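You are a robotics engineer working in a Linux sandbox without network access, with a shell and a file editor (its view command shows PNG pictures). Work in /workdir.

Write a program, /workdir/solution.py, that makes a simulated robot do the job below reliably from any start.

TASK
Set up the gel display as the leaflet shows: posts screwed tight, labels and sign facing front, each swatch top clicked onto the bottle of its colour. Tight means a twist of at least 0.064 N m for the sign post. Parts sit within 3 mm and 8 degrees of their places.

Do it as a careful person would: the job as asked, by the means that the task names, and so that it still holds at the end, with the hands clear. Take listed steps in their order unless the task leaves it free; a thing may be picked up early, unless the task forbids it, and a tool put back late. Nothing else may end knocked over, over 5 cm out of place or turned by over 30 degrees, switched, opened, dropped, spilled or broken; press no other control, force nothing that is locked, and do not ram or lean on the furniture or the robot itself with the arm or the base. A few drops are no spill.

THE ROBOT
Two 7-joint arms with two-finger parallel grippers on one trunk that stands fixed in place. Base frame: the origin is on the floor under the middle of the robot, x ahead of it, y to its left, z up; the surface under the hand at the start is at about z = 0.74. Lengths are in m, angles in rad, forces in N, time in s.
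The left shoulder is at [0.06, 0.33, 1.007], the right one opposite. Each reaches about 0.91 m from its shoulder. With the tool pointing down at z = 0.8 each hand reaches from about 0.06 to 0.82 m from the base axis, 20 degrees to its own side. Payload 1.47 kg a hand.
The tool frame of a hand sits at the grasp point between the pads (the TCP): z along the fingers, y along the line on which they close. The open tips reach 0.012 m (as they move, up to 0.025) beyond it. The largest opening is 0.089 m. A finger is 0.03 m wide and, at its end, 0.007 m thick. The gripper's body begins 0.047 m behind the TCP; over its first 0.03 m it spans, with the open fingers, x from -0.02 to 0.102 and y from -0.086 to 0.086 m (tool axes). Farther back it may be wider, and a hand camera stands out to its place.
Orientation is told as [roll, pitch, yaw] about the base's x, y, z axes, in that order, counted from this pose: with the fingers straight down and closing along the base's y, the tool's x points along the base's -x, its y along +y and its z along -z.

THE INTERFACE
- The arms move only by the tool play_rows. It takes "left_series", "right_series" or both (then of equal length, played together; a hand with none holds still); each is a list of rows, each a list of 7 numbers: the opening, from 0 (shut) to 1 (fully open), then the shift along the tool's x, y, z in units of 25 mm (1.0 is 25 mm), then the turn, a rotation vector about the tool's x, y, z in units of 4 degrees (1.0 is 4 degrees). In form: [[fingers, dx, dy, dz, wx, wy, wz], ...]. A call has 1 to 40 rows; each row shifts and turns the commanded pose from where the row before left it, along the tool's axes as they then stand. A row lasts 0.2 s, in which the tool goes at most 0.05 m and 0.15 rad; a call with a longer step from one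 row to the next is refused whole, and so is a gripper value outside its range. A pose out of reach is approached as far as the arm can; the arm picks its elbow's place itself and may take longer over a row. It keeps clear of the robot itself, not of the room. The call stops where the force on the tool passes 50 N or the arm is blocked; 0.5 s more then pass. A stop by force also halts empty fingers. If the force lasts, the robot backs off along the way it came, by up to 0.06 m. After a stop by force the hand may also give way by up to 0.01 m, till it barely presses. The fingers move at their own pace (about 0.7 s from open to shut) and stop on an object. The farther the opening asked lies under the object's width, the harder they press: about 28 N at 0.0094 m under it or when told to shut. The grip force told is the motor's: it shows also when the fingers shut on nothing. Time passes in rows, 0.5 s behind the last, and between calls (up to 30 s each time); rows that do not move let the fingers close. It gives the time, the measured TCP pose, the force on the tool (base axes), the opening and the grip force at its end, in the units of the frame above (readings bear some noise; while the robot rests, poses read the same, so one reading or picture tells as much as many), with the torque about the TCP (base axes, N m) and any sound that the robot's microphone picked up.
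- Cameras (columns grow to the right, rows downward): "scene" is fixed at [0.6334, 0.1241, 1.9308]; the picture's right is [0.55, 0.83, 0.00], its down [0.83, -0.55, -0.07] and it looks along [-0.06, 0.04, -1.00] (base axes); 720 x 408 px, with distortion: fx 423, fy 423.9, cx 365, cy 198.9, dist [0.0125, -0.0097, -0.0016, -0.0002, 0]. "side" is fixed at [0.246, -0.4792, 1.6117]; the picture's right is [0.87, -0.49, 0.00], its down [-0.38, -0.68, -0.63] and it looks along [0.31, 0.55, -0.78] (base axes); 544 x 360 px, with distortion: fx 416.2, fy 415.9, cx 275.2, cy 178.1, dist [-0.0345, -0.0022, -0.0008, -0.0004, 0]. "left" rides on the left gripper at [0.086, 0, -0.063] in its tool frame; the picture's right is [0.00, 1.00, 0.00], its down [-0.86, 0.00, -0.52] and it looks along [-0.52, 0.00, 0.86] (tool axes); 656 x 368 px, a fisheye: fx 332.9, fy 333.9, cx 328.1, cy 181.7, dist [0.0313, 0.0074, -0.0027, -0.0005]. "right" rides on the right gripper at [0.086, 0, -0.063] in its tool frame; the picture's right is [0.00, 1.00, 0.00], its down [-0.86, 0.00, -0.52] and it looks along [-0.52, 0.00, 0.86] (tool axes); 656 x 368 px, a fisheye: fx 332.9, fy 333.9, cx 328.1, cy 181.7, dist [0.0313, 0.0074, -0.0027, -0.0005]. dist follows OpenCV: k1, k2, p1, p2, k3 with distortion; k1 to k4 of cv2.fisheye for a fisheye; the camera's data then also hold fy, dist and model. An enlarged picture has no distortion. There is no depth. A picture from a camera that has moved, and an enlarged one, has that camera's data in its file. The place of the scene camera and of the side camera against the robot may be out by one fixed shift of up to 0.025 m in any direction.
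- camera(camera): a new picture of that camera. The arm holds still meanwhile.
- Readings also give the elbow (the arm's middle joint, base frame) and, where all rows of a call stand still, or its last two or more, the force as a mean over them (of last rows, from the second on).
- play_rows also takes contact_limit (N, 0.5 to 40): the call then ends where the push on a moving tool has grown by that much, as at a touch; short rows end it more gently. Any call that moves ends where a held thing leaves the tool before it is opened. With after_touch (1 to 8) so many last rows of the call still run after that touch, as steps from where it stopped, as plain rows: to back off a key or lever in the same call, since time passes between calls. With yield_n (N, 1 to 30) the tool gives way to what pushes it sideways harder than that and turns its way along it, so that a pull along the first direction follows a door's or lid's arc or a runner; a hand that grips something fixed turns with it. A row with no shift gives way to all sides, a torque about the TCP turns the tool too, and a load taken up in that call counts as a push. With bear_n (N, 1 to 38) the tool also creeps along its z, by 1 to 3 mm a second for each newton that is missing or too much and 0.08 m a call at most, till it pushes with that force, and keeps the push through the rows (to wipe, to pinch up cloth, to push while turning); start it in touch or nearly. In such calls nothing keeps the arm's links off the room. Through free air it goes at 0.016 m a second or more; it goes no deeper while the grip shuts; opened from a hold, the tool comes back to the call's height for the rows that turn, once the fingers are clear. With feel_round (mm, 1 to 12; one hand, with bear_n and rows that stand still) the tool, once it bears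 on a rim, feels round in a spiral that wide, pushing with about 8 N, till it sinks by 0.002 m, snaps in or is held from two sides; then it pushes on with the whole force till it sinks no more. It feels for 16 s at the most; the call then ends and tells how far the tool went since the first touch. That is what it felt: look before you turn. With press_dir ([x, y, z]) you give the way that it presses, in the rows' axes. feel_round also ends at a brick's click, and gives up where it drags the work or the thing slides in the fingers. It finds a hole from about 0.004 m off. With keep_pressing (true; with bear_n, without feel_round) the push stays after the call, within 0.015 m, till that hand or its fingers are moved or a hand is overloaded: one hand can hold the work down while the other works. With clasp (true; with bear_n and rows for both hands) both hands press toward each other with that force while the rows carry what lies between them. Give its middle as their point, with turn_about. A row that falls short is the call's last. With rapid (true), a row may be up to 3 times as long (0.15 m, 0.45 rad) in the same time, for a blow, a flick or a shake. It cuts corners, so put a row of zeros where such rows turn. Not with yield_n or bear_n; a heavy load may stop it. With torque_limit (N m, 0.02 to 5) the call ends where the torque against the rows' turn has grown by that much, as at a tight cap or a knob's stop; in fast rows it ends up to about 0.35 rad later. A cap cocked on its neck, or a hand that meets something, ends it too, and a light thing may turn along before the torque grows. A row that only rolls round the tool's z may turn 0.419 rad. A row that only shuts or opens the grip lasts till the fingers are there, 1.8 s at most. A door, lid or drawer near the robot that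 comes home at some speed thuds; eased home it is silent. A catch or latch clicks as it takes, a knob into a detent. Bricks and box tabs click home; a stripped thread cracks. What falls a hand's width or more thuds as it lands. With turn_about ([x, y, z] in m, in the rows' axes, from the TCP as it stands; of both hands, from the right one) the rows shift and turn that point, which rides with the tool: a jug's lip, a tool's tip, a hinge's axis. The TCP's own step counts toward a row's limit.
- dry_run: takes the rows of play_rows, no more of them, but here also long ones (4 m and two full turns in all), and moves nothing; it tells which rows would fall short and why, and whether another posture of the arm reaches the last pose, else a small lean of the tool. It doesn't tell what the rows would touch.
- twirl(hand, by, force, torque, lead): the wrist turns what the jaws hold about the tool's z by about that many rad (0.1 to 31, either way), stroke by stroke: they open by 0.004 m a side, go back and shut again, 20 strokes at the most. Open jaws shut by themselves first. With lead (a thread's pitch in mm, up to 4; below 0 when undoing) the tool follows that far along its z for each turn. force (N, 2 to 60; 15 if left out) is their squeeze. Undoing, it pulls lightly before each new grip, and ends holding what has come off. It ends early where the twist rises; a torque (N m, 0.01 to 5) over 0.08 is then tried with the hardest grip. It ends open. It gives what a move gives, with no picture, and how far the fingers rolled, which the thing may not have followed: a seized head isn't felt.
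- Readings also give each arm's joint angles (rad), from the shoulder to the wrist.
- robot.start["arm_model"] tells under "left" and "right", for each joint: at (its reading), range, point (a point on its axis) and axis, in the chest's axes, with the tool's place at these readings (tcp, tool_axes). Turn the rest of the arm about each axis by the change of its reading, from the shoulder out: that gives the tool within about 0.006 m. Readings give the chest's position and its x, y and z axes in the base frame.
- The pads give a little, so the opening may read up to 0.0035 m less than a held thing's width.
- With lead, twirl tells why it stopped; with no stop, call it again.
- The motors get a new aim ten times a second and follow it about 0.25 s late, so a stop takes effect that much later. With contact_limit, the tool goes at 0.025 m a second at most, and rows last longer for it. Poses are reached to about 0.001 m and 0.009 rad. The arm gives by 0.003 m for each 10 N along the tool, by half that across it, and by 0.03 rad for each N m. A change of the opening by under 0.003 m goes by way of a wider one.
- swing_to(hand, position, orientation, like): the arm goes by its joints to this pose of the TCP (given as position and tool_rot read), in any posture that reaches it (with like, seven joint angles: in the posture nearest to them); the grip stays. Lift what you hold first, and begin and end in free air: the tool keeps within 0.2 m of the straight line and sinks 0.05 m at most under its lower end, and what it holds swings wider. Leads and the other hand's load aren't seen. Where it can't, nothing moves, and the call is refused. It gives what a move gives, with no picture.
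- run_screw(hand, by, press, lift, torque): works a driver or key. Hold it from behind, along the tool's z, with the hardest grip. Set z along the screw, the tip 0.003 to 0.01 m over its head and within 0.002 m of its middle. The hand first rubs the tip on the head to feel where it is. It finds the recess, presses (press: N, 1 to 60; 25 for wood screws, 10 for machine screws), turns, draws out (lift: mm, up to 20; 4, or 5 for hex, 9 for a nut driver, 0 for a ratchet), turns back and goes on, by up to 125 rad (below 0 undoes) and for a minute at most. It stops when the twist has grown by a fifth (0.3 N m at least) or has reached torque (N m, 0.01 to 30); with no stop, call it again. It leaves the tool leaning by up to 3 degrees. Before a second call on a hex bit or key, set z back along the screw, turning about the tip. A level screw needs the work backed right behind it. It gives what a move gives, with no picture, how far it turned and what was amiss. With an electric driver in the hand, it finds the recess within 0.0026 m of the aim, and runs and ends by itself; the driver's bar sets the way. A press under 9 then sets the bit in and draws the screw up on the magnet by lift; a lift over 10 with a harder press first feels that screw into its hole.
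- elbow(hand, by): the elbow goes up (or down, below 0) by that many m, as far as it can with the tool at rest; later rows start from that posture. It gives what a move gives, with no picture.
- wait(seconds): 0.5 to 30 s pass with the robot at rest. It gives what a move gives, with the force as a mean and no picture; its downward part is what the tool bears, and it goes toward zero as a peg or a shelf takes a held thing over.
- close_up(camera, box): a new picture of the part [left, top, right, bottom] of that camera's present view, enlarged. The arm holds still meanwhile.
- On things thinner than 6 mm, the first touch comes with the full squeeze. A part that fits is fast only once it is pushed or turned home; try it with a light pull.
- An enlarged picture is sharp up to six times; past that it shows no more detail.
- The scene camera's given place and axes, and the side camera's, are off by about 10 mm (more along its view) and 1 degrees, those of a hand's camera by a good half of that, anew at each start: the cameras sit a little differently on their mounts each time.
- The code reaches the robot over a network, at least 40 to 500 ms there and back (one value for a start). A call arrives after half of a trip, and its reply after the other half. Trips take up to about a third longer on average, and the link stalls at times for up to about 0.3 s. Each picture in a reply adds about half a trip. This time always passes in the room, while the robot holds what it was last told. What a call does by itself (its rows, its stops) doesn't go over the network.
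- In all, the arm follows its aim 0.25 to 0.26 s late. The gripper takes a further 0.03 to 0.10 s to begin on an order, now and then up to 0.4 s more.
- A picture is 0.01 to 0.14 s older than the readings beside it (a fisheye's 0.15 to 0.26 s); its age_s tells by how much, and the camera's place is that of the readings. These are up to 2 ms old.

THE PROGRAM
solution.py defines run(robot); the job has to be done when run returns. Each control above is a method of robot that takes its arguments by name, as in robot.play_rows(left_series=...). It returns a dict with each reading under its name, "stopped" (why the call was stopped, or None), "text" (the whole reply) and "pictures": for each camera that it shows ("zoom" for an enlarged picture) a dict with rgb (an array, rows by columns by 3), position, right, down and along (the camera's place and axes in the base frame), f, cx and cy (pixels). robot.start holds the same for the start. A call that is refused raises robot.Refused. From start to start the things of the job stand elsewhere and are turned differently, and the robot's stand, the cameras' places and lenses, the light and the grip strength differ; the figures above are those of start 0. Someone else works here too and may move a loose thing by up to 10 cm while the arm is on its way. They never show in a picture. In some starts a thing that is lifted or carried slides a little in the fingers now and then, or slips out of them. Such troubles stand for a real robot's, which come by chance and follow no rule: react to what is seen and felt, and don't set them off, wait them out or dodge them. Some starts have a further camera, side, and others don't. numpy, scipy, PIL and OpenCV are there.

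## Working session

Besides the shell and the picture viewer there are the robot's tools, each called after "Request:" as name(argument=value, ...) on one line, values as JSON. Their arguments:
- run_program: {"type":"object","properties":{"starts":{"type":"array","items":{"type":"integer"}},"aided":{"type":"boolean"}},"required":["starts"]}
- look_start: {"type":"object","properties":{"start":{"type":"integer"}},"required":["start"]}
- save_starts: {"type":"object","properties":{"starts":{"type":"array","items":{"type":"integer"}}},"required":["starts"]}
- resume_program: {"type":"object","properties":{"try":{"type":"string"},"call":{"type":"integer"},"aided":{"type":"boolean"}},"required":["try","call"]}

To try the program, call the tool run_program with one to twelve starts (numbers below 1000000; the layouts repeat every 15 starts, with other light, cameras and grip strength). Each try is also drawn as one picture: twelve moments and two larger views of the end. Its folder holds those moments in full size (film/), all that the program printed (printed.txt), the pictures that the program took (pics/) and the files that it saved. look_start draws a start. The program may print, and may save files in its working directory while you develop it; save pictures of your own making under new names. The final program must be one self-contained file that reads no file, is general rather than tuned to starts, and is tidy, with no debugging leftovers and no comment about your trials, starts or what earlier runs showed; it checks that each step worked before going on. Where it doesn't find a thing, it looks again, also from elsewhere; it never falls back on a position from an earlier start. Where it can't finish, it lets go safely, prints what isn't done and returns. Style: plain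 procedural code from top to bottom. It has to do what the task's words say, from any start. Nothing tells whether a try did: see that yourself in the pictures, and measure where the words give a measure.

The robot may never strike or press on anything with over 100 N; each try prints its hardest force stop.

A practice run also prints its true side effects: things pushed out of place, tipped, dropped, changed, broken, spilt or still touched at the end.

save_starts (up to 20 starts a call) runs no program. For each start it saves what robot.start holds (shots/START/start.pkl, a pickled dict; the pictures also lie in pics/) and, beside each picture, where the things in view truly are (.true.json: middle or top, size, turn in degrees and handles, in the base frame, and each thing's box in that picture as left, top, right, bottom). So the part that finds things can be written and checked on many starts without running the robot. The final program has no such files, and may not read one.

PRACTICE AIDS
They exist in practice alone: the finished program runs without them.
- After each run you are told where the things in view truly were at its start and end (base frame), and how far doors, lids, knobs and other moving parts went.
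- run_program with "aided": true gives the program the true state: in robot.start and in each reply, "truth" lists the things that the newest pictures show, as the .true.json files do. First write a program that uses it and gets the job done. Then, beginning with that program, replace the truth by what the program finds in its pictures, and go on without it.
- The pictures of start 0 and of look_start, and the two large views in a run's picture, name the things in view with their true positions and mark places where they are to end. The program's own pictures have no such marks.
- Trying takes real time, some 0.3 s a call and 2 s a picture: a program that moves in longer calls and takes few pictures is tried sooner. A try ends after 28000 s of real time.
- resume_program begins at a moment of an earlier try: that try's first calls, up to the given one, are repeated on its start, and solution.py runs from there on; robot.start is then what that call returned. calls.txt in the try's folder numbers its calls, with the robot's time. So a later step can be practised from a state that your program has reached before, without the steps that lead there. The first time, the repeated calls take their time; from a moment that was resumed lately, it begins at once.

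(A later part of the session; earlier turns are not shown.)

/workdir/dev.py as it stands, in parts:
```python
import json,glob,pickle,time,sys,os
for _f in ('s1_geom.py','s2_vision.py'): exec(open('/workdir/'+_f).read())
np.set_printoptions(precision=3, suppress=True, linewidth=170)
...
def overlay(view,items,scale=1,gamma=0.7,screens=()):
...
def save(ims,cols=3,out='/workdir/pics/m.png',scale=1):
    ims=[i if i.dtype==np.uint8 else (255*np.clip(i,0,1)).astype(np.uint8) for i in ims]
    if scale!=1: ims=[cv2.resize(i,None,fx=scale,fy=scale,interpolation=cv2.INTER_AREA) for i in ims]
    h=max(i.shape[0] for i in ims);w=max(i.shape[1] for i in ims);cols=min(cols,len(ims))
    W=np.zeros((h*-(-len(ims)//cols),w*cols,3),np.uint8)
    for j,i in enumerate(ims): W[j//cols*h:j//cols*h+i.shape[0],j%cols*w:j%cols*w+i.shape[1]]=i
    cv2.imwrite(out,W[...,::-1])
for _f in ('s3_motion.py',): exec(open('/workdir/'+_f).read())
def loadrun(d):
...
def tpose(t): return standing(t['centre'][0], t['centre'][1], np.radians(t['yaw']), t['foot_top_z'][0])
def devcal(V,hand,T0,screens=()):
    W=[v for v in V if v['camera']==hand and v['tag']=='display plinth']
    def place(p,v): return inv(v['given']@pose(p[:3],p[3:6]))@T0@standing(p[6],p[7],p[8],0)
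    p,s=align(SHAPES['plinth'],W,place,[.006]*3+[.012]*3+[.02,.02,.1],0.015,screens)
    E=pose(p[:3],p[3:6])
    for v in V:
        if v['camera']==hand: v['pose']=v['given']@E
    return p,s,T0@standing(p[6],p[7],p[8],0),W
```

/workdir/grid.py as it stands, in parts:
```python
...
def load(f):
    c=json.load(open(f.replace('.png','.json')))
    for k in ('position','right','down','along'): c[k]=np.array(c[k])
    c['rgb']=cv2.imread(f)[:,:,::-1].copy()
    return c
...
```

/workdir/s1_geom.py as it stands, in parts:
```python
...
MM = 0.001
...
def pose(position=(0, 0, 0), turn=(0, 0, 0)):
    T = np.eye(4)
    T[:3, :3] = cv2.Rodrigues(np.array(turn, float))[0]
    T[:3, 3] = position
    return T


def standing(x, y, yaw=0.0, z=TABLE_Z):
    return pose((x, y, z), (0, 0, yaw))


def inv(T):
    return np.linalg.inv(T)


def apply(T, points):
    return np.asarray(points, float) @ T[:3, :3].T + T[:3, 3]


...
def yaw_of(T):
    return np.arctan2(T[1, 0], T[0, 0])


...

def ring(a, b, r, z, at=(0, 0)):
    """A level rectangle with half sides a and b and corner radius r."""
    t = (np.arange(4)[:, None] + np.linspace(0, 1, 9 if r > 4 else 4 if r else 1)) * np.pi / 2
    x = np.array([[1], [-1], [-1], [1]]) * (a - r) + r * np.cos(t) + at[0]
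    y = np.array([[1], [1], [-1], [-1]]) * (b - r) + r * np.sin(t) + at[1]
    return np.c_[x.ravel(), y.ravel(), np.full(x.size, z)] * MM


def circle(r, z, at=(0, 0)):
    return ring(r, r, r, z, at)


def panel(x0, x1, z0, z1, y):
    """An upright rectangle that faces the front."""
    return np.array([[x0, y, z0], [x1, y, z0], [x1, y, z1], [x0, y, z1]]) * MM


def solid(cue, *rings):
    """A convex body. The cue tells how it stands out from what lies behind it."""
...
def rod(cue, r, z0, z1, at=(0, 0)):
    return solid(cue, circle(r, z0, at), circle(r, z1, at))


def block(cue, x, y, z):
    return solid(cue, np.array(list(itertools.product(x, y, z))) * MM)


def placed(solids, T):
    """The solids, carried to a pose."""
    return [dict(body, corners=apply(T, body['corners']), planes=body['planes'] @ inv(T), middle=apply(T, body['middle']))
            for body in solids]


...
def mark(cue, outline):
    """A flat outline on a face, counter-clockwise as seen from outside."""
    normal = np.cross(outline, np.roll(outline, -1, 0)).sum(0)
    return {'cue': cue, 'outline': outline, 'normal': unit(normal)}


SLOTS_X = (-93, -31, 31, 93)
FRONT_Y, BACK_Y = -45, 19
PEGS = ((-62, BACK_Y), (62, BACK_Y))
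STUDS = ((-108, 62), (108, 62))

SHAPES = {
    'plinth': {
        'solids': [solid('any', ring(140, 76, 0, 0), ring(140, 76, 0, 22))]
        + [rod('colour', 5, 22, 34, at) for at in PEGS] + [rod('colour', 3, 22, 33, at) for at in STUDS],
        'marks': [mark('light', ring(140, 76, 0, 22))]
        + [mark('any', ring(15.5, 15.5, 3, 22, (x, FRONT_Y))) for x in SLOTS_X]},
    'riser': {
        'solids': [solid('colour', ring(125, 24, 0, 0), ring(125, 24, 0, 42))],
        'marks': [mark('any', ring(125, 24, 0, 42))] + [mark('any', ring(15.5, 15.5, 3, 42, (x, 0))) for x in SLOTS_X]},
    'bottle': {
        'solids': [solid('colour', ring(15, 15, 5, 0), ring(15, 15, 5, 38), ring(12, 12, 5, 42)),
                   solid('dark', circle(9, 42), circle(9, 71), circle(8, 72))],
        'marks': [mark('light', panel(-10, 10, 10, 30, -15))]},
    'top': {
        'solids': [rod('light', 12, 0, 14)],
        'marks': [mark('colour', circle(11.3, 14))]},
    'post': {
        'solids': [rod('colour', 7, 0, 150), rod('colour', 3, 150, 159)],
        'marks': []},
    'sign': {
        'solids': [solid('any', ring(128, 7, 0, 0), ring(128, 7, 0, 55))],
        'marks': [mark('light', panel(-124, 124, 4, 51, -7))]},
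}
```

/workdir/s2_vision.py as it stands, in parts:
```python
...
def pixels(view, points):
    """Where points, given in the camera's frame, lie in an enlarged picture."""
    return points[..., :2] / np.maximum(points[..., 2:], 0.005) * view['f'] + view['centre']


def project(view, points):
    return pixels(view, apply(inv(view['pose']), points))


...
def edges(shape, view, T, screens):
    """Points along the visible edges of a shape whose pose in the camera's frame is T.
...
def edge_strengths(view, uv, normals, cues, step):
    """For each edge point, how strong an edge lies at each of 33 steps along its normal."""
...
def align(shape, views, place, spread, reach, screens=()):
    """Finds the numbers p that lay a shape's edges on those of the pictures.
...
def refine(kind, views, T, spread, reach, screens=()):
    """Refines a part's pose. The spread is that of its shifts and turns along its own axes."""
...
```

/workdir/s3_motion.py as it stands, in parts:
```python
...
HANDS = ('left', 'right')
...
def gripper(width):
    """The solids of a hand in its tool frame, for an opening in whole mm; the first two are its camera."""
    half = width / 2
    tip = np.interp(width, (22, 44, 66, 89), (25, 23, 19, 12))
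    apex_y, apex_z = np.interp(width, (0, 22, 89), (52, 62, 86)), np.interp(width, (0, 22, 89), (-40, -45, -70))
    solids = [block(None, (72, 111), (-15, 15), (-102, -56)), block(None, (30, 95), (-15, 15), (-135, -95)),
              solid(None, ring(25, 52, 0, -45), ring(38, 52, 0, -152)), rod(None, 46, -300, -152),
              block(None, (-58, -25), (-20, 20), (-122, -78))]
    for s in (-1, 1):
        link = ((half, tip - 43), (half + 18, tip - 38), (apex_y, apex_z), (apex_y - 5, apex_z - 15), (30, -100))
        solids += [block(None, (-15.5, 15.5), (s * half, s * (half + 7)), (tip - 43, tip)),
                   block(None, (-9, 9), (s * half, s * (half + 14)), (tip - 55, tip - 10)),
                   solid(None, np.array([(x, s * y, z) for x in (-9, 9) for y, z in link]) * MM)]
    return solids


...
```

View /workdir/pics/m.png

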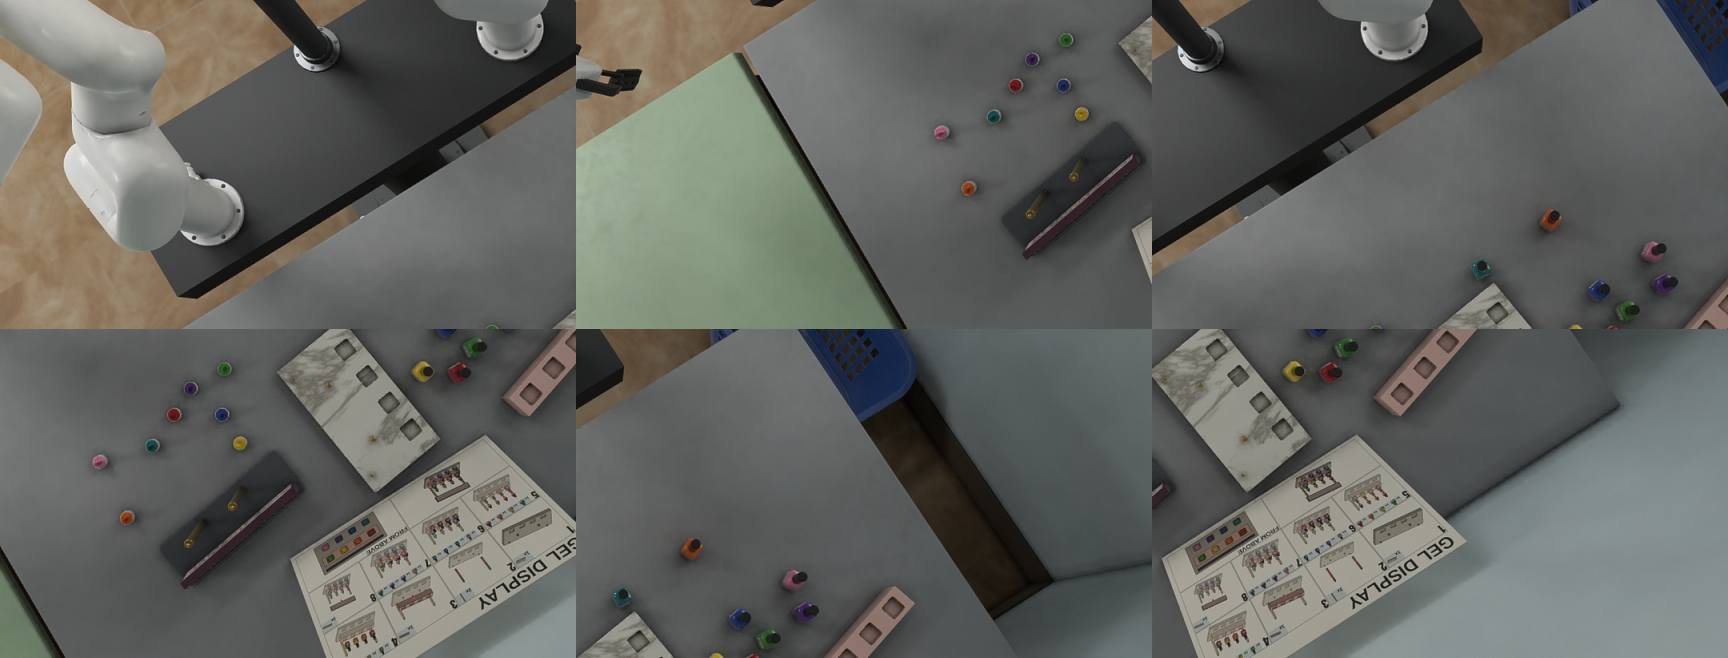

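```bash
cd /workdir; cat >> dev.py <<'E'
def calibrated(r):
    V=loadrun(r);T0=tpose(V[0]['truth']['display plinth']);P={}
    for h in HANDS: P[h]=devcal(V,h,T0)[2]
    return V,P
def element_fit(el,items,spread,reach=0.002,others=()):
    """items: (view, pose); fits shift(3, mm) and growth of half size (3, mm) of one solid or mark"""
    pts=el.get('corners',el.get('outline'));mid=(pts.max(0)+pts.min(0))/2;half=np.maximum(np.ptp(pts,axis=0)/2,1e-3)
    shape={'solids':[el] if 'corners' in el else [],'marks':[] if 'corners' in el else [el]}
    W=[dict(v,T=T,screens=v['screens']+placed(list(others),T)) for v,T in items]
    def place(p,v):
        A=np.diag(np.r_[1+p[3:]/half,1]);return inv(v['pose'])@v['T']@pose(mid+p[:3])@A@pose(-mid)
    p,s=align(shape,W,place,np.array(spread)*MM+1e-7,reach)
    return np.round((mid+p[:3])*1000,2),np.round((half+p[3:])*1000,2),round(s,2)
E
sed -i 's/\[.006\]\*3+\[.012\]\*3+\[.02,.02,.1\],0.015/[.006,.006,.012]+[.012]*3+[.02,.02,.1],0.02/' dev.py
cat > t4.py <<'E'
from dev import *
R=[calibrated(f'runs/015_start{r}') for r in (0,1,8,13)]
items=[(v,P[v['camera']]) for V,P in R for v in V if v['tag']=='display plinth']
sh=SHAPES['plinth']
for el in sh['solids']+sh['marks']: print(el['cue'],element_fit(el,items,[2,2,2,2,2,2 if 'corners' in el else 0]))
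ims=[]
for V,P in R[:2]:
    for v in V:
        if 'bottle' in v['tag']:
            T,s=refine('bottle',[v],tpose(v['truth'][v['tag']]),[.003,.003,0,0,0,.05],0.003)
            print(v['tag'],(T-tpose(v['truth'][v['tag']]))[:2,3]*1000,np.degrees(yaw_of(inv(tpose(v['truth'][v['tag']]))@T)).round(1),round(s,2))
            ims.append(overlay(v,[('bottle',T)]))
save([i[80:-80,80:-80] for i in ims],4)
E
python3 t4.py
```

```text
any (array([ 0.01,  0.22, 12.36]), array([140.03,  76.04,   9.46]), np.float64(0.99))
colour (array([-62.15,  18.25,  28.06]), array([4.5 , 4.56, 5.13]), np.float64(1.0))
colour (array([62.01, 18.23, 28.19]), array([4.45, 4.61, 5.13]), np.float64(1.0))
colour (array([-110.3 ,   61.6 ,   28.07]), array([2.74, 2.72, 5.06]), np.float64(1.0))
colour (array([110.25,  61.28,  27.71]), array([2.82, 3.04, 4.92]), np.float64(1.0))
light (array([ 0.02,  0.18, 21.7 ]), array([140.12,  76.09,   1.  ]), np.float64(0.96))
any (array([-93.19, -45.86,  22.14]), array([15.39, 15.39,  1.  ]), np.float64(1.0))
any (array([-31.08, -45.87,  22.15]), array([15.38, 15.38,  1.  ]), np.float64(0.99))
any (array([ 31.01, -45.86,  22.17]), array([15.37, 15.37,  1.  ]), np.float64(0.99))
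any (array([ 93.09, -45.87,  22.18]), array([15.43, 15.41,  1.  ]), np.float64(0.99))
red gel bottle [-0.838  0.82 ] 8.9 0.59
red gel bottle [0.208 0.171] -3.5 0.62
blue gel bottle [0.238 0.157] 5.8 0.67
blue gel bottle [ 0.937 -0.051] -0.4 0.59
pink gel bottle [0.624 0.859] -2.6 0.67
pink gel bottle [0.944 1.352] -1.9 0.56
red gel bottle [-0.21  -0.201] 3.9 0.68
red gel bottle [ 0.072 -0.758] -8.0 0.66
blue gel bottle [-0.29  -0.692] 10.7 0.64
blue gel bottle [-0.057 -0.631] -0.2 0.45
pink gel bottle [-0.214 -0.355] 11.9 0.67
pink gel bottle [-0.252 -1.213] 5.7 0.68
```

View /workdir/pics/m.png

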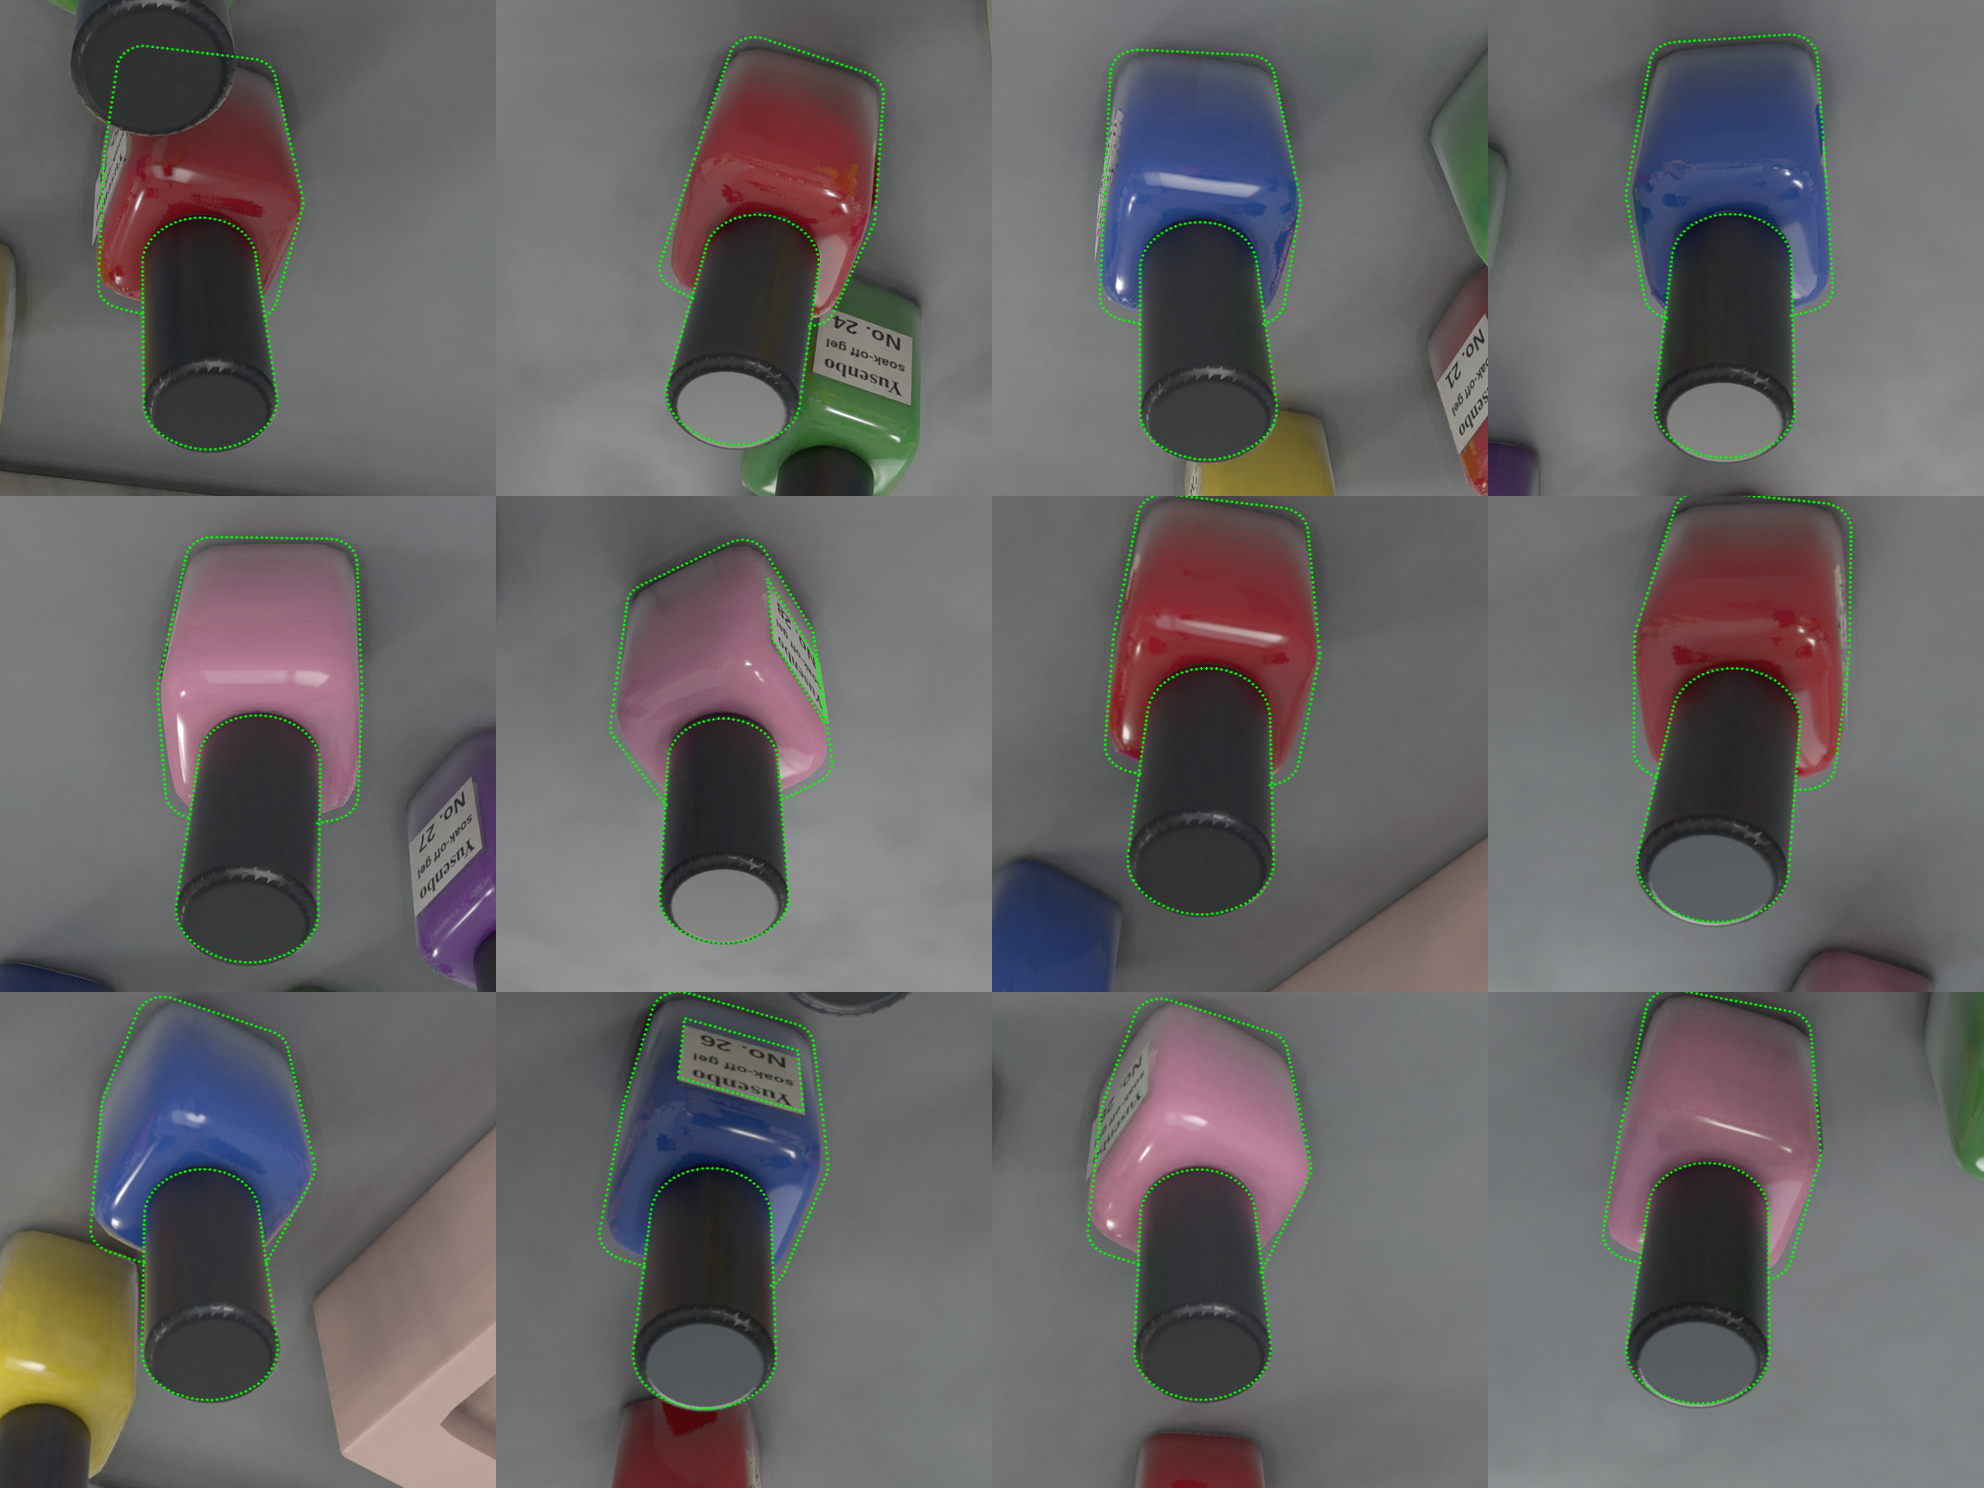

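```bash
cd /workdir; python3 - <<'E'
s=open('s1_geom.py').read()
s=s.replace("FRONT_Y, BACK_Y = -45, 19","FRONT_Y, BACK_Y = -46, 18").replace("((-108, 62), (108, 62))","((-110.2, 61.2), (110.2, 61.2))")
s=s.replace("rod('colour', 5, 22, 34, at)","rod('colour', 4.6, 22, 33.5, at)").replace("rod('colour', 3, 22, 33, at)","rod('colour', 2.8, 22, 33, at)")
s=s.replace("ring(15.5, 15.5, 3, 22","ring(15.4, 15.4, 3, 22").replace("solid('any', ring(140, 76, 0, 0), ring(140, 76, 0, 22))","solid('any', ring(140, 76, 0, 1), ring(140, 76, 0, 21.8))").replace("mark('light', ring(140, 76, 0, 22))","mark('light', ring(140, 76, 0, 21.8))")
open('s1_geom.py','w').write(s)
E
cat > t5.py <<'E'
from dev import *
from scipy.optimize import least_squares
R=[calibrated(f'runs/015_start{r}') for r in (0,1,8,13)]
pickle.dump(R,open('/tmp/R.pkl','wb'))
def sq(a,n,z):
    t=np.arange(48)*np.pi/24;c,s=np.cos(t),np.sin(t);r=(abs(c)**n+abs(s)**n)**(-1/n)
    return np.c_[a*r*c,a*r*s,np.full(48,z)]*MM
def body(th):
    n,a0,a1,a2,a3,a4,z3,z4=th
    return np.vstack([sq(a0,n,0),sq(a1,n,4),sq(a2,n,12),sq(a2,n,z3),sq(a3,n,(z3+2*z4)/3),sq(a4,n,z4)])
cap=SHAPES['bottle']['solids'][1]
items=[]
for V,P in R:
    for v in V:
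        if 'bottle' in v['tag']:
            T0=tpose(v['truth'][v['tag']])
            others=[b for n,t in v['truth'].items() if 'bottle' in n and n!=v['tag'] for b in placed(SHAPES['bottle']['solids'],tpose(t))]
            v['screens']=v['screens']+others
            p,s=align({'solids':[cap],'marks':[]},[v],lambda p,v:inv(v['pose'])@T0@pose((p[0],p[1],0)),[.002,.002],0.003)
            items.append((v,T0@pose((p[0],p[1],0))))
print('cap',element_fit(cap,items,[0,0,1,1,1,1],0.001))
print('label',element_fit(SHAPES['bottle']['marks'][0],items,[1,1,3,3,0,3],0.004))
th=np.array([4.5,13.5,14.7,15,13.5,10,35,42])
for it in range(4):
    obs=[]
    sh={'solids':[solid('any',body(th)),dict(cap,cue=None)],'marks':[]}
    for v,T in items:
        Tc=inv(v['pose'])@T;pts,n,c=edges(sh,v,Tc,v['screens']);uv=pixels(v,apply(Tc,pts));st=(0.6,0.5,0.4,0.4)[it]
        S=edge_strengths(v,uv,n,c,st);k=(S*np.exp(-0.5*(np.arange(-16,17)/10)**2)).argmax(1);ok=S.max(1)>0.06
        obs.append((uv+n*((k-16)*st)[:,None])[ok])
    def res(th):
        B=body(th);out=[]
        for (v,T),o in zip(items,obs):
            eq=ConvexHull(project(v,apply(T,B))).equations;out.append((o@eq[:,:2].T+eq[:,2]).max(1)*0.17/v['f']*1000)
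        return np.concatenate(out)
    r=least_squares(res,th,loss='cauchy',f_scale=0.15,diff_step=1e-3);th=r.x;print(th,np.median(abs(r.fun)))
sh={'solids':[solid('any',body(th)),cap],'marks':[]}
save([overlay(v,[(sh,T)])[80:-80,80:-80] for v,T in items[12:20]],4)
E
python3 t5.py
```

```text
cap (array([-0.  ,  0.  , 56.85]), array([ 8.8 ,  8.83, 15.77]), np.float64(0.99))
label (array([ -0.08, -15.45,  23.45]), array([10.  ,  1.  ,  9.17]), np.float64(0.91))
[ 4.822 13.721 15.012 14.962 14.165 11.973 34.351 39.66 ] 0.10669989600016996
[ 4.847 13.735 15.014 14.961 14.205 12.636 34.162 39.56 ] 0.09229196480146554
[  4.858  13.739  15.011  14.961  14.211 -12.138  34.085  39.575] 0.11683836490329107
[  4.844  13.743  15.017  14.963  14.209 -12.614  34.083  39.602] 0.11577991658386891
```

View /workdir/pics/m.png

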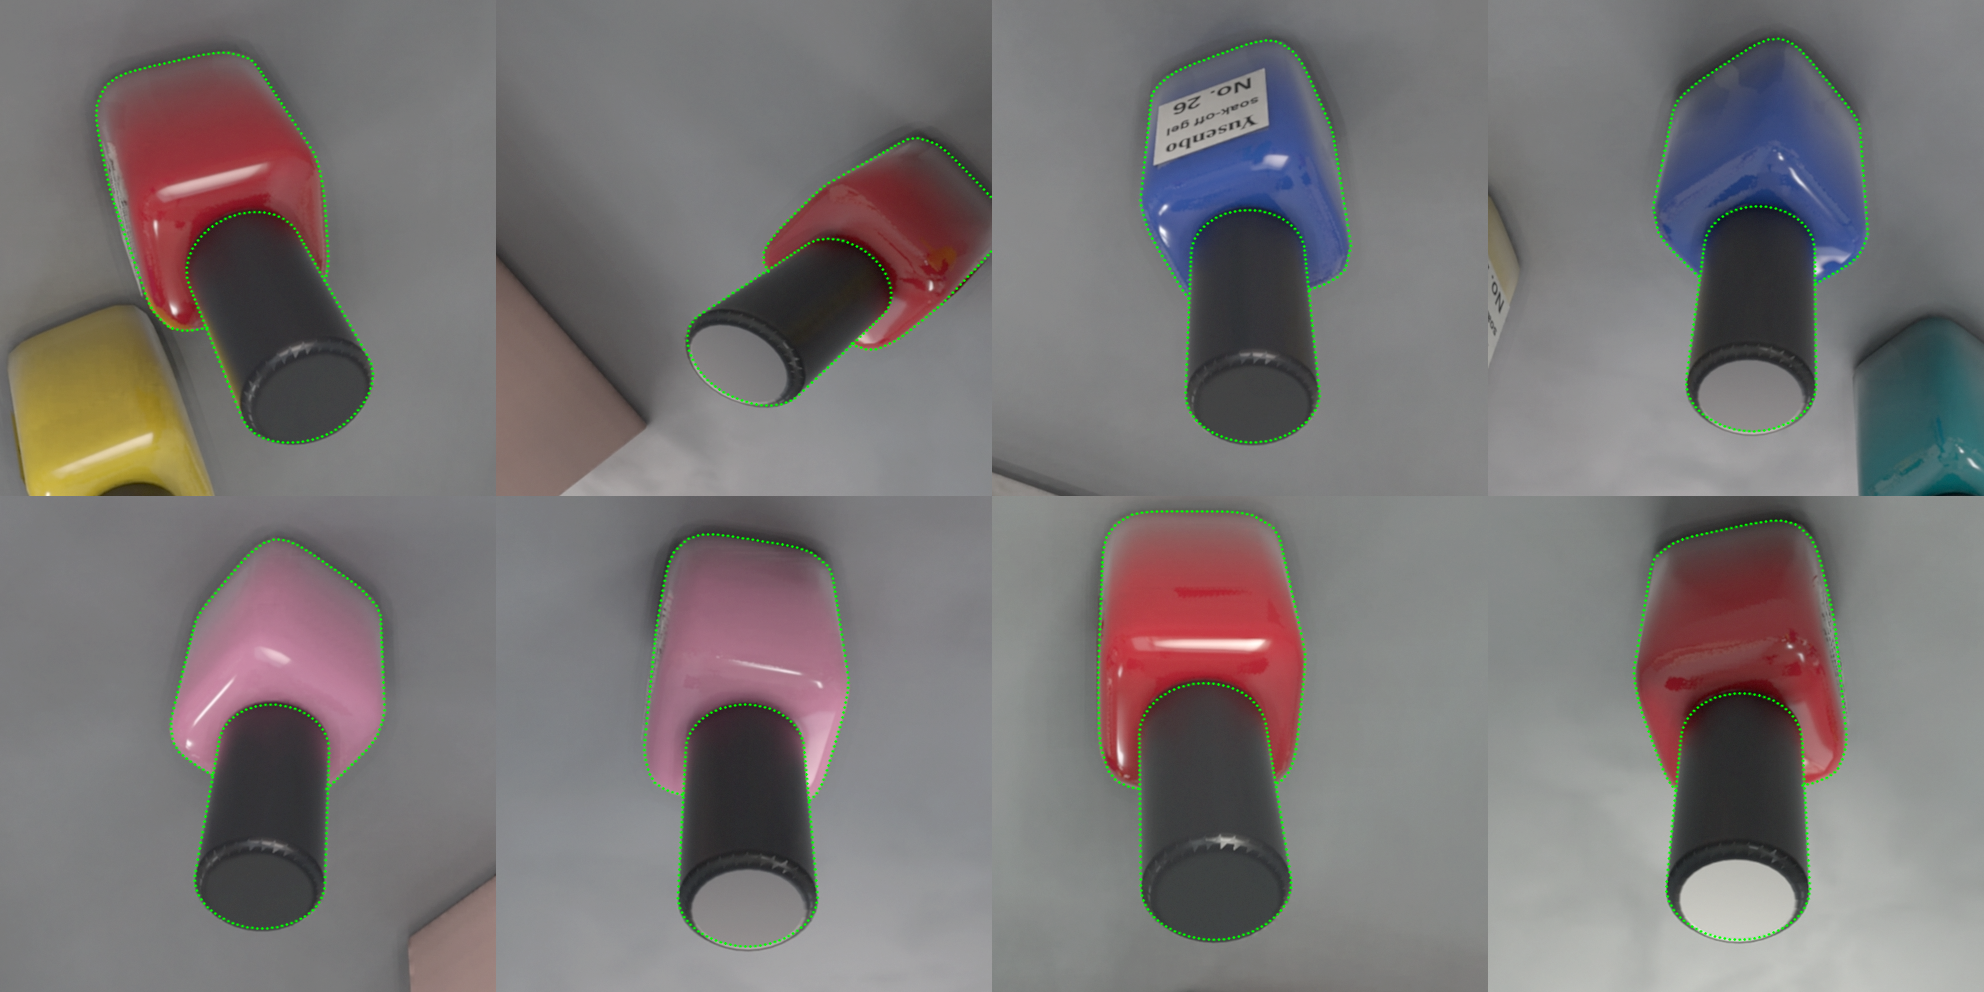

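```bash
cd /workdir; python3 - <<'E'
s=open('s1_geom.py').read()
a=s.index('def ring(');b=s.index('def panel(')
s=s[:a]+'''def oblong(a, b, z):
    """A level rectangle with half sides a and b."""
    return np.array([[a, b, z], [-a, b, z], [-a, -b, z], [a, -b, z]]) * MM


def ring(r, z, at=(0, 0), power=2):
    """A level circle or, with a higher power, a rounded square."""
    way = np.exp(1j * np.arange(32) * np.pi / 16)
    way *= r * (abs(way.real) ** power + abs(way.imag) ** power) ** (-1 / power)
    return np.c_[way.real + at[0], way.imag + at[1], np.full(32, z)] * MM


'''+s[b:]
s=s.replace("circle(r, z0, at), circle(r, z1, at)","ring(r, z0, at), ring(r, z1, at)")
a=s.index('SHAPES = {')
s=s[:a]+'''SHAPES = {
    'plinth': {
        'solids': [block('any', (-140, 140), (-76, 76), (1, 21.8))]
        + [rod('colour', 4.6, 22, 33.5, at) for at in PEGS] + [rod('colour', 2.8, 22, 33, at) for at in STUDS],
        'marks': [mark('light', oblong(140, 76, 21.8))]
        + [mark('any', ring(15.6, 22, (x, FRONT_Y), 10)) for x in SLOTS_X]},
    'riser': {
        'solids': [block('any', (-125, 125), (-24, 24), (0, 42))],
        'marks': [mark('any', oblong(125, 24, 42))] + [mark('any', ring(15.6, 42, (x, 0), 10)) for x in SLOTS_X]},
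    'bottle': {
        'solids': [solid('any', *(ring(r, z, power=4.85) for r, z in
                                  ((13.7, 0), (15, 4), (15, 34.1), (14.2, 37.8), (12.5, 39.6)))),
                   solid('dark', ring(8.85, 41.1), ring(8.85, 71.2), ring(7.8, 72.4))],
        'marks': [mark('light', panel(-10, 10, 14.3, 32.6, -15.45))]},
    'top': {
        'solids': [rod('any', 12, 0, 14)],
        'marks': [mark('colour', ring(11.3, 14))]},
    'post': {
        'solids': [rod('colour', 7, 0, 150), rod('colour', 3, 150, 159)],
        'marks': []},
    'sign': {
        'solids': [block('any', (-128, 128), (-7, 7), (0, 55))],
        'marks': [mark('light', panel(-124, 124, 4, 51, -7))]},
}
'''
open('s1_geom.py','w').write(s)
s=open('s3_motion.py').read()
s=s.replace("solid(None, ring(25, 52, 0, -45), ring(38, 52, 0, -152))","solid(None, oblong(25, 52, -45), oblong(38, 52, -152))")
open('s3_motion.py','w').write(s)
E
cat > t6.py <<'E'
from dev import *
R=[calibrated(f'runs/015_start{r}') for r in (0,1,8,13)]
pickle.dump(R,open('/tmp/R.pkl','wb'))
items=[(v,P[v['camera']]) for V,P in R for v in V if v['tag']=='display plinth']
sh=SHAPES['plinth']
for el in sh['solids'][1:]+sh['marks'][:2]: print(el['cue'],*element_fit(el,items,[2,2,2,2,2,2 if 'corners' in el else 0]))
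ims=[]
for kind in ('bottle','riser','sign','post','top'):
    items=[]
    for V,P in R:
        for name in sorted(set(v['tag'] for v in V if kind in v['tag'] and (kind!='sign' or 'post' not in v['tag']))):
            W=[v for v in V if v['tag']==name];T0=tpose(W[0]['truth'][name])
            sc=[b for n,t in W[0]['truth'].items() if n!=name for b in placed(SHAPES['post' if 'post' in n else n.split()[-1]]['solids'],tpose(t))]
            T,s=refine(kind,W,T0,[.003,.003,0,0,0,.05*(kind not in('post','top'))],0.003,sc)
            singles=[refine(kind,[w],T0,[.003,.003,0,0,0,.05*(kind not in('post','top'))],0.003,sc)[0] for w in W]
            print(name[:12],((T-T0)[:2,3]*1000).round(1),np.degrees(yaw_of(inv(T0)@T)).round(1),round(s,2),[((S-T)[:2,3]*1000).round(1).tolist()+[float(np.degrees(yaw_of(inv(T)@S)).round(1))] for S in singles])
            for w in W: w['screens']=w['screens']+sc;items.append((w,T))
    if kind!='bottle':
        sh=SHAPES[kind]
        for el in sh['solids']+sh['marks'][:3]: print('  ',kind,el['cue'],*element_fit(el,items,[2,2,2,2,2,2],0.003,[b for b in sh['solids'] if b is not el]))
        ims+=[overlay(v,[(kind,T)]) for v,T in items[2:4]]
save(ims,4,scale=0.75)
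E
python3 t6.py
```

```text
colour [-62.15  18.06  27.91] [4.5  4.56 5.13] 1.0
colour [62.02 18.04 28.02] [4.45 4.61 5.13] 1.0
colour [-110.31   61.41   27.87] [2.7  2.66 5.03] 1.0
colour [110.25  61.13  27.52] [2.8  2.97 4.89] 1.0
light [ 0.03  0.   21.54] [140.13  76.11   1.  ] 0.96
any [-93.18 -46.05  21.98] [15.51 15.52  1.  ] 1.0
blue gel bot [0.6 0.2] 0.2 0.91 [[-0.4, 0.3, -1.0], [0.2, -0.2, -1.0]]
pink gel bot [0.8 0.8] -0.0 0.94 [[-0.2, 0.3, -0.5], [0.1, -0.2, -0.3]]
red gel bott [-0.3  0.5] 0.3 0.8 [[-0.5, 0.5, -0.9], [0.3, -0.2, -1.0]]
blue gel bot [-0.  -1.1] -0.2 0.85 [[-0.1, 0.8, 0.4], [-0.0, -0.3, 0.2]]
pink gel bot [-0.3 -0.4] -0.8 0.8 [[-0.0, 0.4, 0.5], [-0.1, -1.1, 0.9]]
red gel bott [-0.1 -0.3] 0.3 0.93 [[-0.3, 0.5, -0.4], [0.2, -0.7, -1.3]]
blue gel bot [0.  0.5] -0.4 0.9 [[-0.1, 0.2, -0.0], [0.1, -1.0, -0.6]]
pink gel bot [-0.4  0.9] -1.2 0.96 [[0.1, 0.2, 0.8], [-0.1, -0.3, 0.8]]
red gel bott [-0.5  0.6] -1.6 0.92 [[0.1, 0.2, 0.6], [-0.1, -0.9, 1.0]]
blue gel bot [0.4 0.8] -1.0 0.88 [[-0.0, 0.4, 0.9], [-0.0, -0.8, -0.2]]
pink gel bot [0.1 0.5] 0.7 0.84 [[-0.3, 0.5, -0.2], [0.1, -0.6, -0.4]]
red gel bott [-0.3  0.9] -1.1 0.82 [[-0.0, 0.4, 0.9], [-0.0, -1.0, 0.1]]
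display rise [-0.6  1.1] -0.1 1.0 [[-0.0, -0.1, -0.0], [0.1, 0.1, -0.0]]
display rise [-0.7 -1.2] 0.1 0.98 [[0.1, 0.2, 0.0], [-0.1, -0.2, 0.0]]
display rise [-0.7  1. ] 0.1 1.0 [[-0.2, -0.1, 0.0], [0.6, 0.1, -0.1]]
display rise [-0.4  0.4] 0.3 0.94 [[-0.1, 0.0, 0.1], [0.1, -0.1, -0.1]]
   riser any [-0.04  0.   21.46] [125.06  23.91  20.24] 0.97
   riser any [ 0.  0. 42.] [125.  24.   1.] 0.0
   riser any [-93.   0.  42.] [15.6 15.6  1. ] 0.0
   riser any [-31.   0.  42.] [15.6 15.6  1. ] 0.0
display sign [ 0.4 -0.9] 0.3 0.76 [[-0.1, -0.2, -0.0], [0.2, 0.8, -0.1]]
display sign [-1.1 -0.5] 0.1 0.79 [[0.3, -0.8, 0.2], [-0.1, 0.5, -0.2]]
display sign [1.2 1.5] 0.5 0.77 [[0.0, -0.9, 0.3], [-0.0, 0.1, -0.2]]
display sign [ 0.5 -0.2] -0.0 0.8 [[-0.1, -0.4, 0.3], [0.2, 1.7, -0.2]]
   sign any [-0.14  0.38 28.93] [127.9    6.56  25.48] 0.97
   sign light [ 0.  -7.  27.5] [124.    1.   23.5] 0.0
sign post0 [1.1 0.5] -0.0 0.95 [[0.0, 0.0, -0.0]]
sign post0 [ 0.1 -0.3] -0.0 0.97 [[0.0, 0.0, -0.0]]
sign post0 [1.  1.5] 0.0 0.94 [[0.0, 0.0, 0.0]]
sign post0 [1.  0.5] 0.0 0.96 [[0.0, 0.0, 0.0]]
   post colour [ 0.    0.07 74.92] [ 6.8   7.16 74.77] 1.0
   post colour [ -0.06   0.08 154.  ] [2.7 3.6 4. ] 0.99
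red swatch t [ 1.1 -0.3] -0.0 0.64 [[-0.5, 1.1, -0.0], [0.5, 0.3, -0.0], [-0.1, -0.3, -0.0]]
yellow swatc [ 1.5 -0.2] -0.0 0.63 [[-0.8, 1.2, -0.0], [0.5, 0.4, -0.0], [0.1, -0.4, -0.0]]
red swatch t [-0.2 -1.1] -0.0 0.49 [[-0.1, 0.4, -0.0], [0.4, 0.2, -0.0], [-0.6, -0.8, -0.0]]
yellow swatc [ 0.1 -0.1] -0.0 0.56 [[-0.2, 0.2, -0.0], [0.2, -0.1, -0.0], [-0.7, -1.0, -0.0]]
red swatch t [0.3 1.3] -0.0 0.56 [[-0.4, 0.9, -0.0], [0.5, 0.2, -0.0], [-0.2, -1.1, -0.0]]
yellow swatc [0.9 1.2] -0.0 0.56 [[-0.5, 0.7, -0.0], [0.7, 0.4, -0.0], [0.2, -1.0, -0.0]]
red swatch t [0.7 0. ] 0.0 0.58 [[-0.2, 0.4, 0.0], [0.2, 0.0, 0.0], [-0.6, -0.8, 0.0]]
yellow swatc [1.3 0.2] -0.0 0.57 [[-0.2, 0.9, -0.0], [0.0, -0.1, -0.0], [-0.7, -0.6, -0.0]]
   top any [ 0.04 -0.03  6.9 ] [12.07 12.01  6.19] 0.76
   top colour [ 0.  0. 14.] [11.3 11.3  1. ] 0.0
```

View /workdir/pics/m.png

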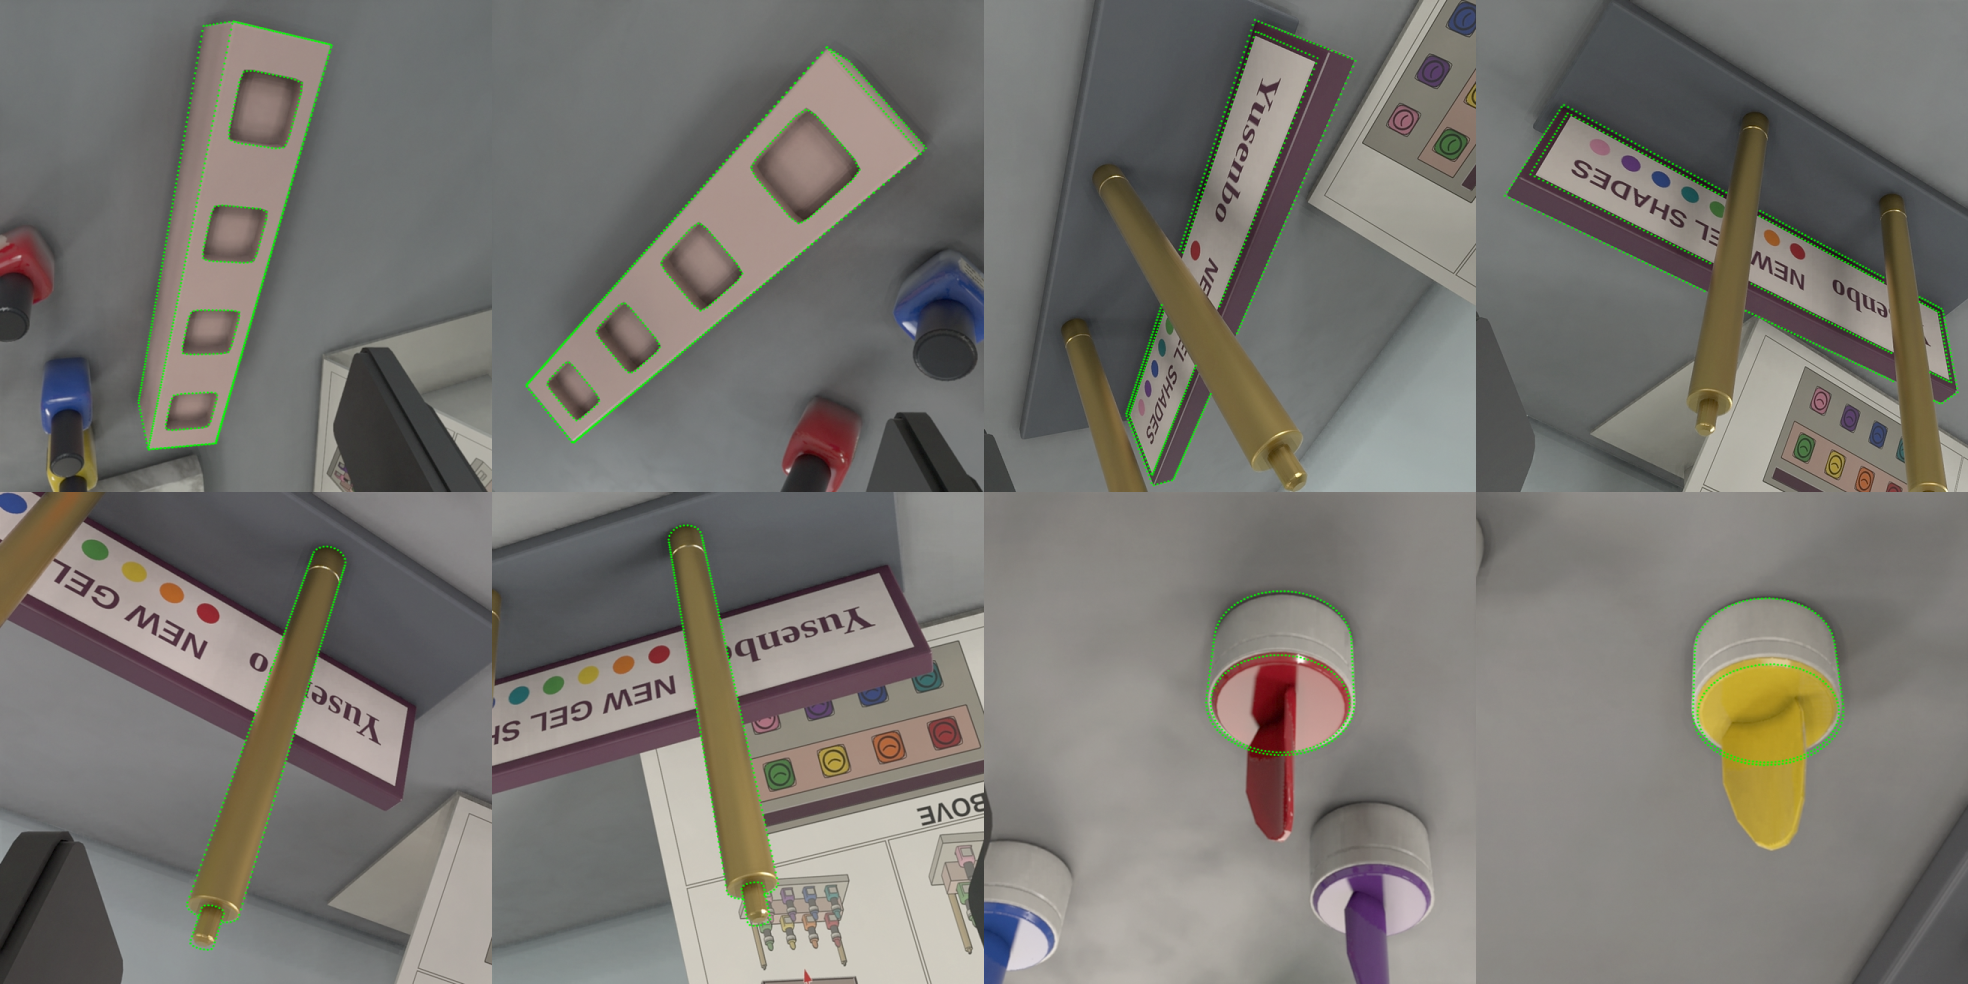

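```bash
cd /workdir; sed -i "s/screens=v\['screens'\]+placed(list(others),T))/screens=v['screens']+placed(list(others) if 'corners' in el else [],T))/" dev.py; cat > t7.py <<'E'
from dev import *
R=pickle.load(open('/tmp/R.pkl','rb'))
for V,P in R:
  for hand in HANDS:
    W=[v for v in V if v['camera']==hand and v['tag']=='display plinth'];T0=P[hand];E=inv(W[0]['given'])@W[0]['pose']
    def place(p,v): return inv(v['given']@E@pose(p[:3],p[3:6]))@T0@standing(p[6],p[7],p[8],p[9])
    p,s=align(SHAPES['plinth'],W,place,[.003]*3+[.005]*3+[.002,.002,.01,.003],0.002);print(hand,p*1000)
for kind in ('bottle','riser','sign','top'):
    items=[];zs=[]
    for V,P in R:
        for name in sorted(set(v['tag'] for v in V if kind in v['tag'] and (kind!='sign' or 'post' not in v['tag']))):
            W=[v for v in V if v['tag']==name];T0=tpose(W[0]['truth'][name])
            sc=[b for n,t in W[0]['truth'].items() if n!=name for b in placed(SHAPES['post' if 'post' in n else n.split()[-1]]['solids'],tpose(t))]
            T,s=refine(kind,W,T0,[.003,.003,.002,0,0,.05*(kind not in('post','top'))],0.003,sc)
            zs.append((T-T0)[2,3]*1000)
            for w in W: w['screens']=w['screens']+sc;items.append((w,T))
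    print(kind,np.round(zs,1))
    sh=SHAPES[kind]
    for el in sh['solids']+sh['marks'][:3]: print('  ',kind,el['cue'],*element_fit(el,items,[2,2,2,2,2,2],0.002,[b for b in sh['solids'] if b is not el]))
E
python3 t7.py
```

```text
left [-0.225  0.926 -1.645  0.343  0.799 -0.088  0.21  -0.093  0.237  1.738]
right [ 0.038 -0.555  0.704 -0.784  0.095 -1.17  -0.283 -0.194  1.174 -0.702]
left [ 0.006 -0.107  0.144 -0.115 -0.024 -0.059 -0.009  0.     0.057 -0.152]
right [ 0.019  0.13  -0.291 -0.125 -0.042  0.156  0.072  0.074 -0.205  0.34 ]
left [ 0.036 -0.048  0.07  -0.03  -0.092  0.077  0.006 -0.009 -0.106 -0.081]
right [ 0.076  0.565 -0.762  0.523 -0.234  0.044 -0.041 -0.019 -0.083  0.831]
left [-0.029 -0.371  0.544 -0.322  0.094 -0.31  -0.022  0.021  0.344 -0.601]
right [ 0.029 -0.56   0.738 -0.507 -0.04   0.054 -0.038 -0.017 -0.082 -0.824]
bottle [-0.4 -0.2 -0.6 -0.7 -0.8 -0.7 -0.6 -0.2 -0.5 -0.5 -0.5 -0.6]
   bottle any [-0.01 -0.03 19.35] [15.12 15.08 20.04] 0.98
   bottle dark [-0.02  0.02 56.72] [ 8.86  8.88 15.9 ] 0.97
   bottle light [ -0.04 -15.37  23.05] [10.05  1.    9.22] 0.92
riser [ 0.2 -0.3  0.1 -0.2]
   riser any [-0.04 -0.   21.5 ] [125.08  23.91  20.25] 0.97
   riser any [-0.11  0.04 41.87] [125.03  23.87   1.  ] 0.98
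   riser any [-93.17  -0.05  42.2 ] [15.6  15.57  1.  ] 1.0
   riser any [-30.98  -0.03  42.2 ] [15.6  15.57  1.  ] 1.0
sign [-1.8 -1.9 -1.8 -2. ]
   sign any [ 0.07 -0.97 30.63] [127.91   6.55  25.51] 0.97
   sign light [ 0.15 -8.34 29.17] [122.66   1.    22.96] 1.0
top [-0.7 -0.7 -0.5 -0.2 -0.8 -0.8 -0.5 -0.3]
   top any [ 0.01 -0.    7.47] [12.04 12.02  6.23] 0.79
   top colour [ 0.02 -0.   13.98] [11.51 11.41  1.  ] 0.79
```

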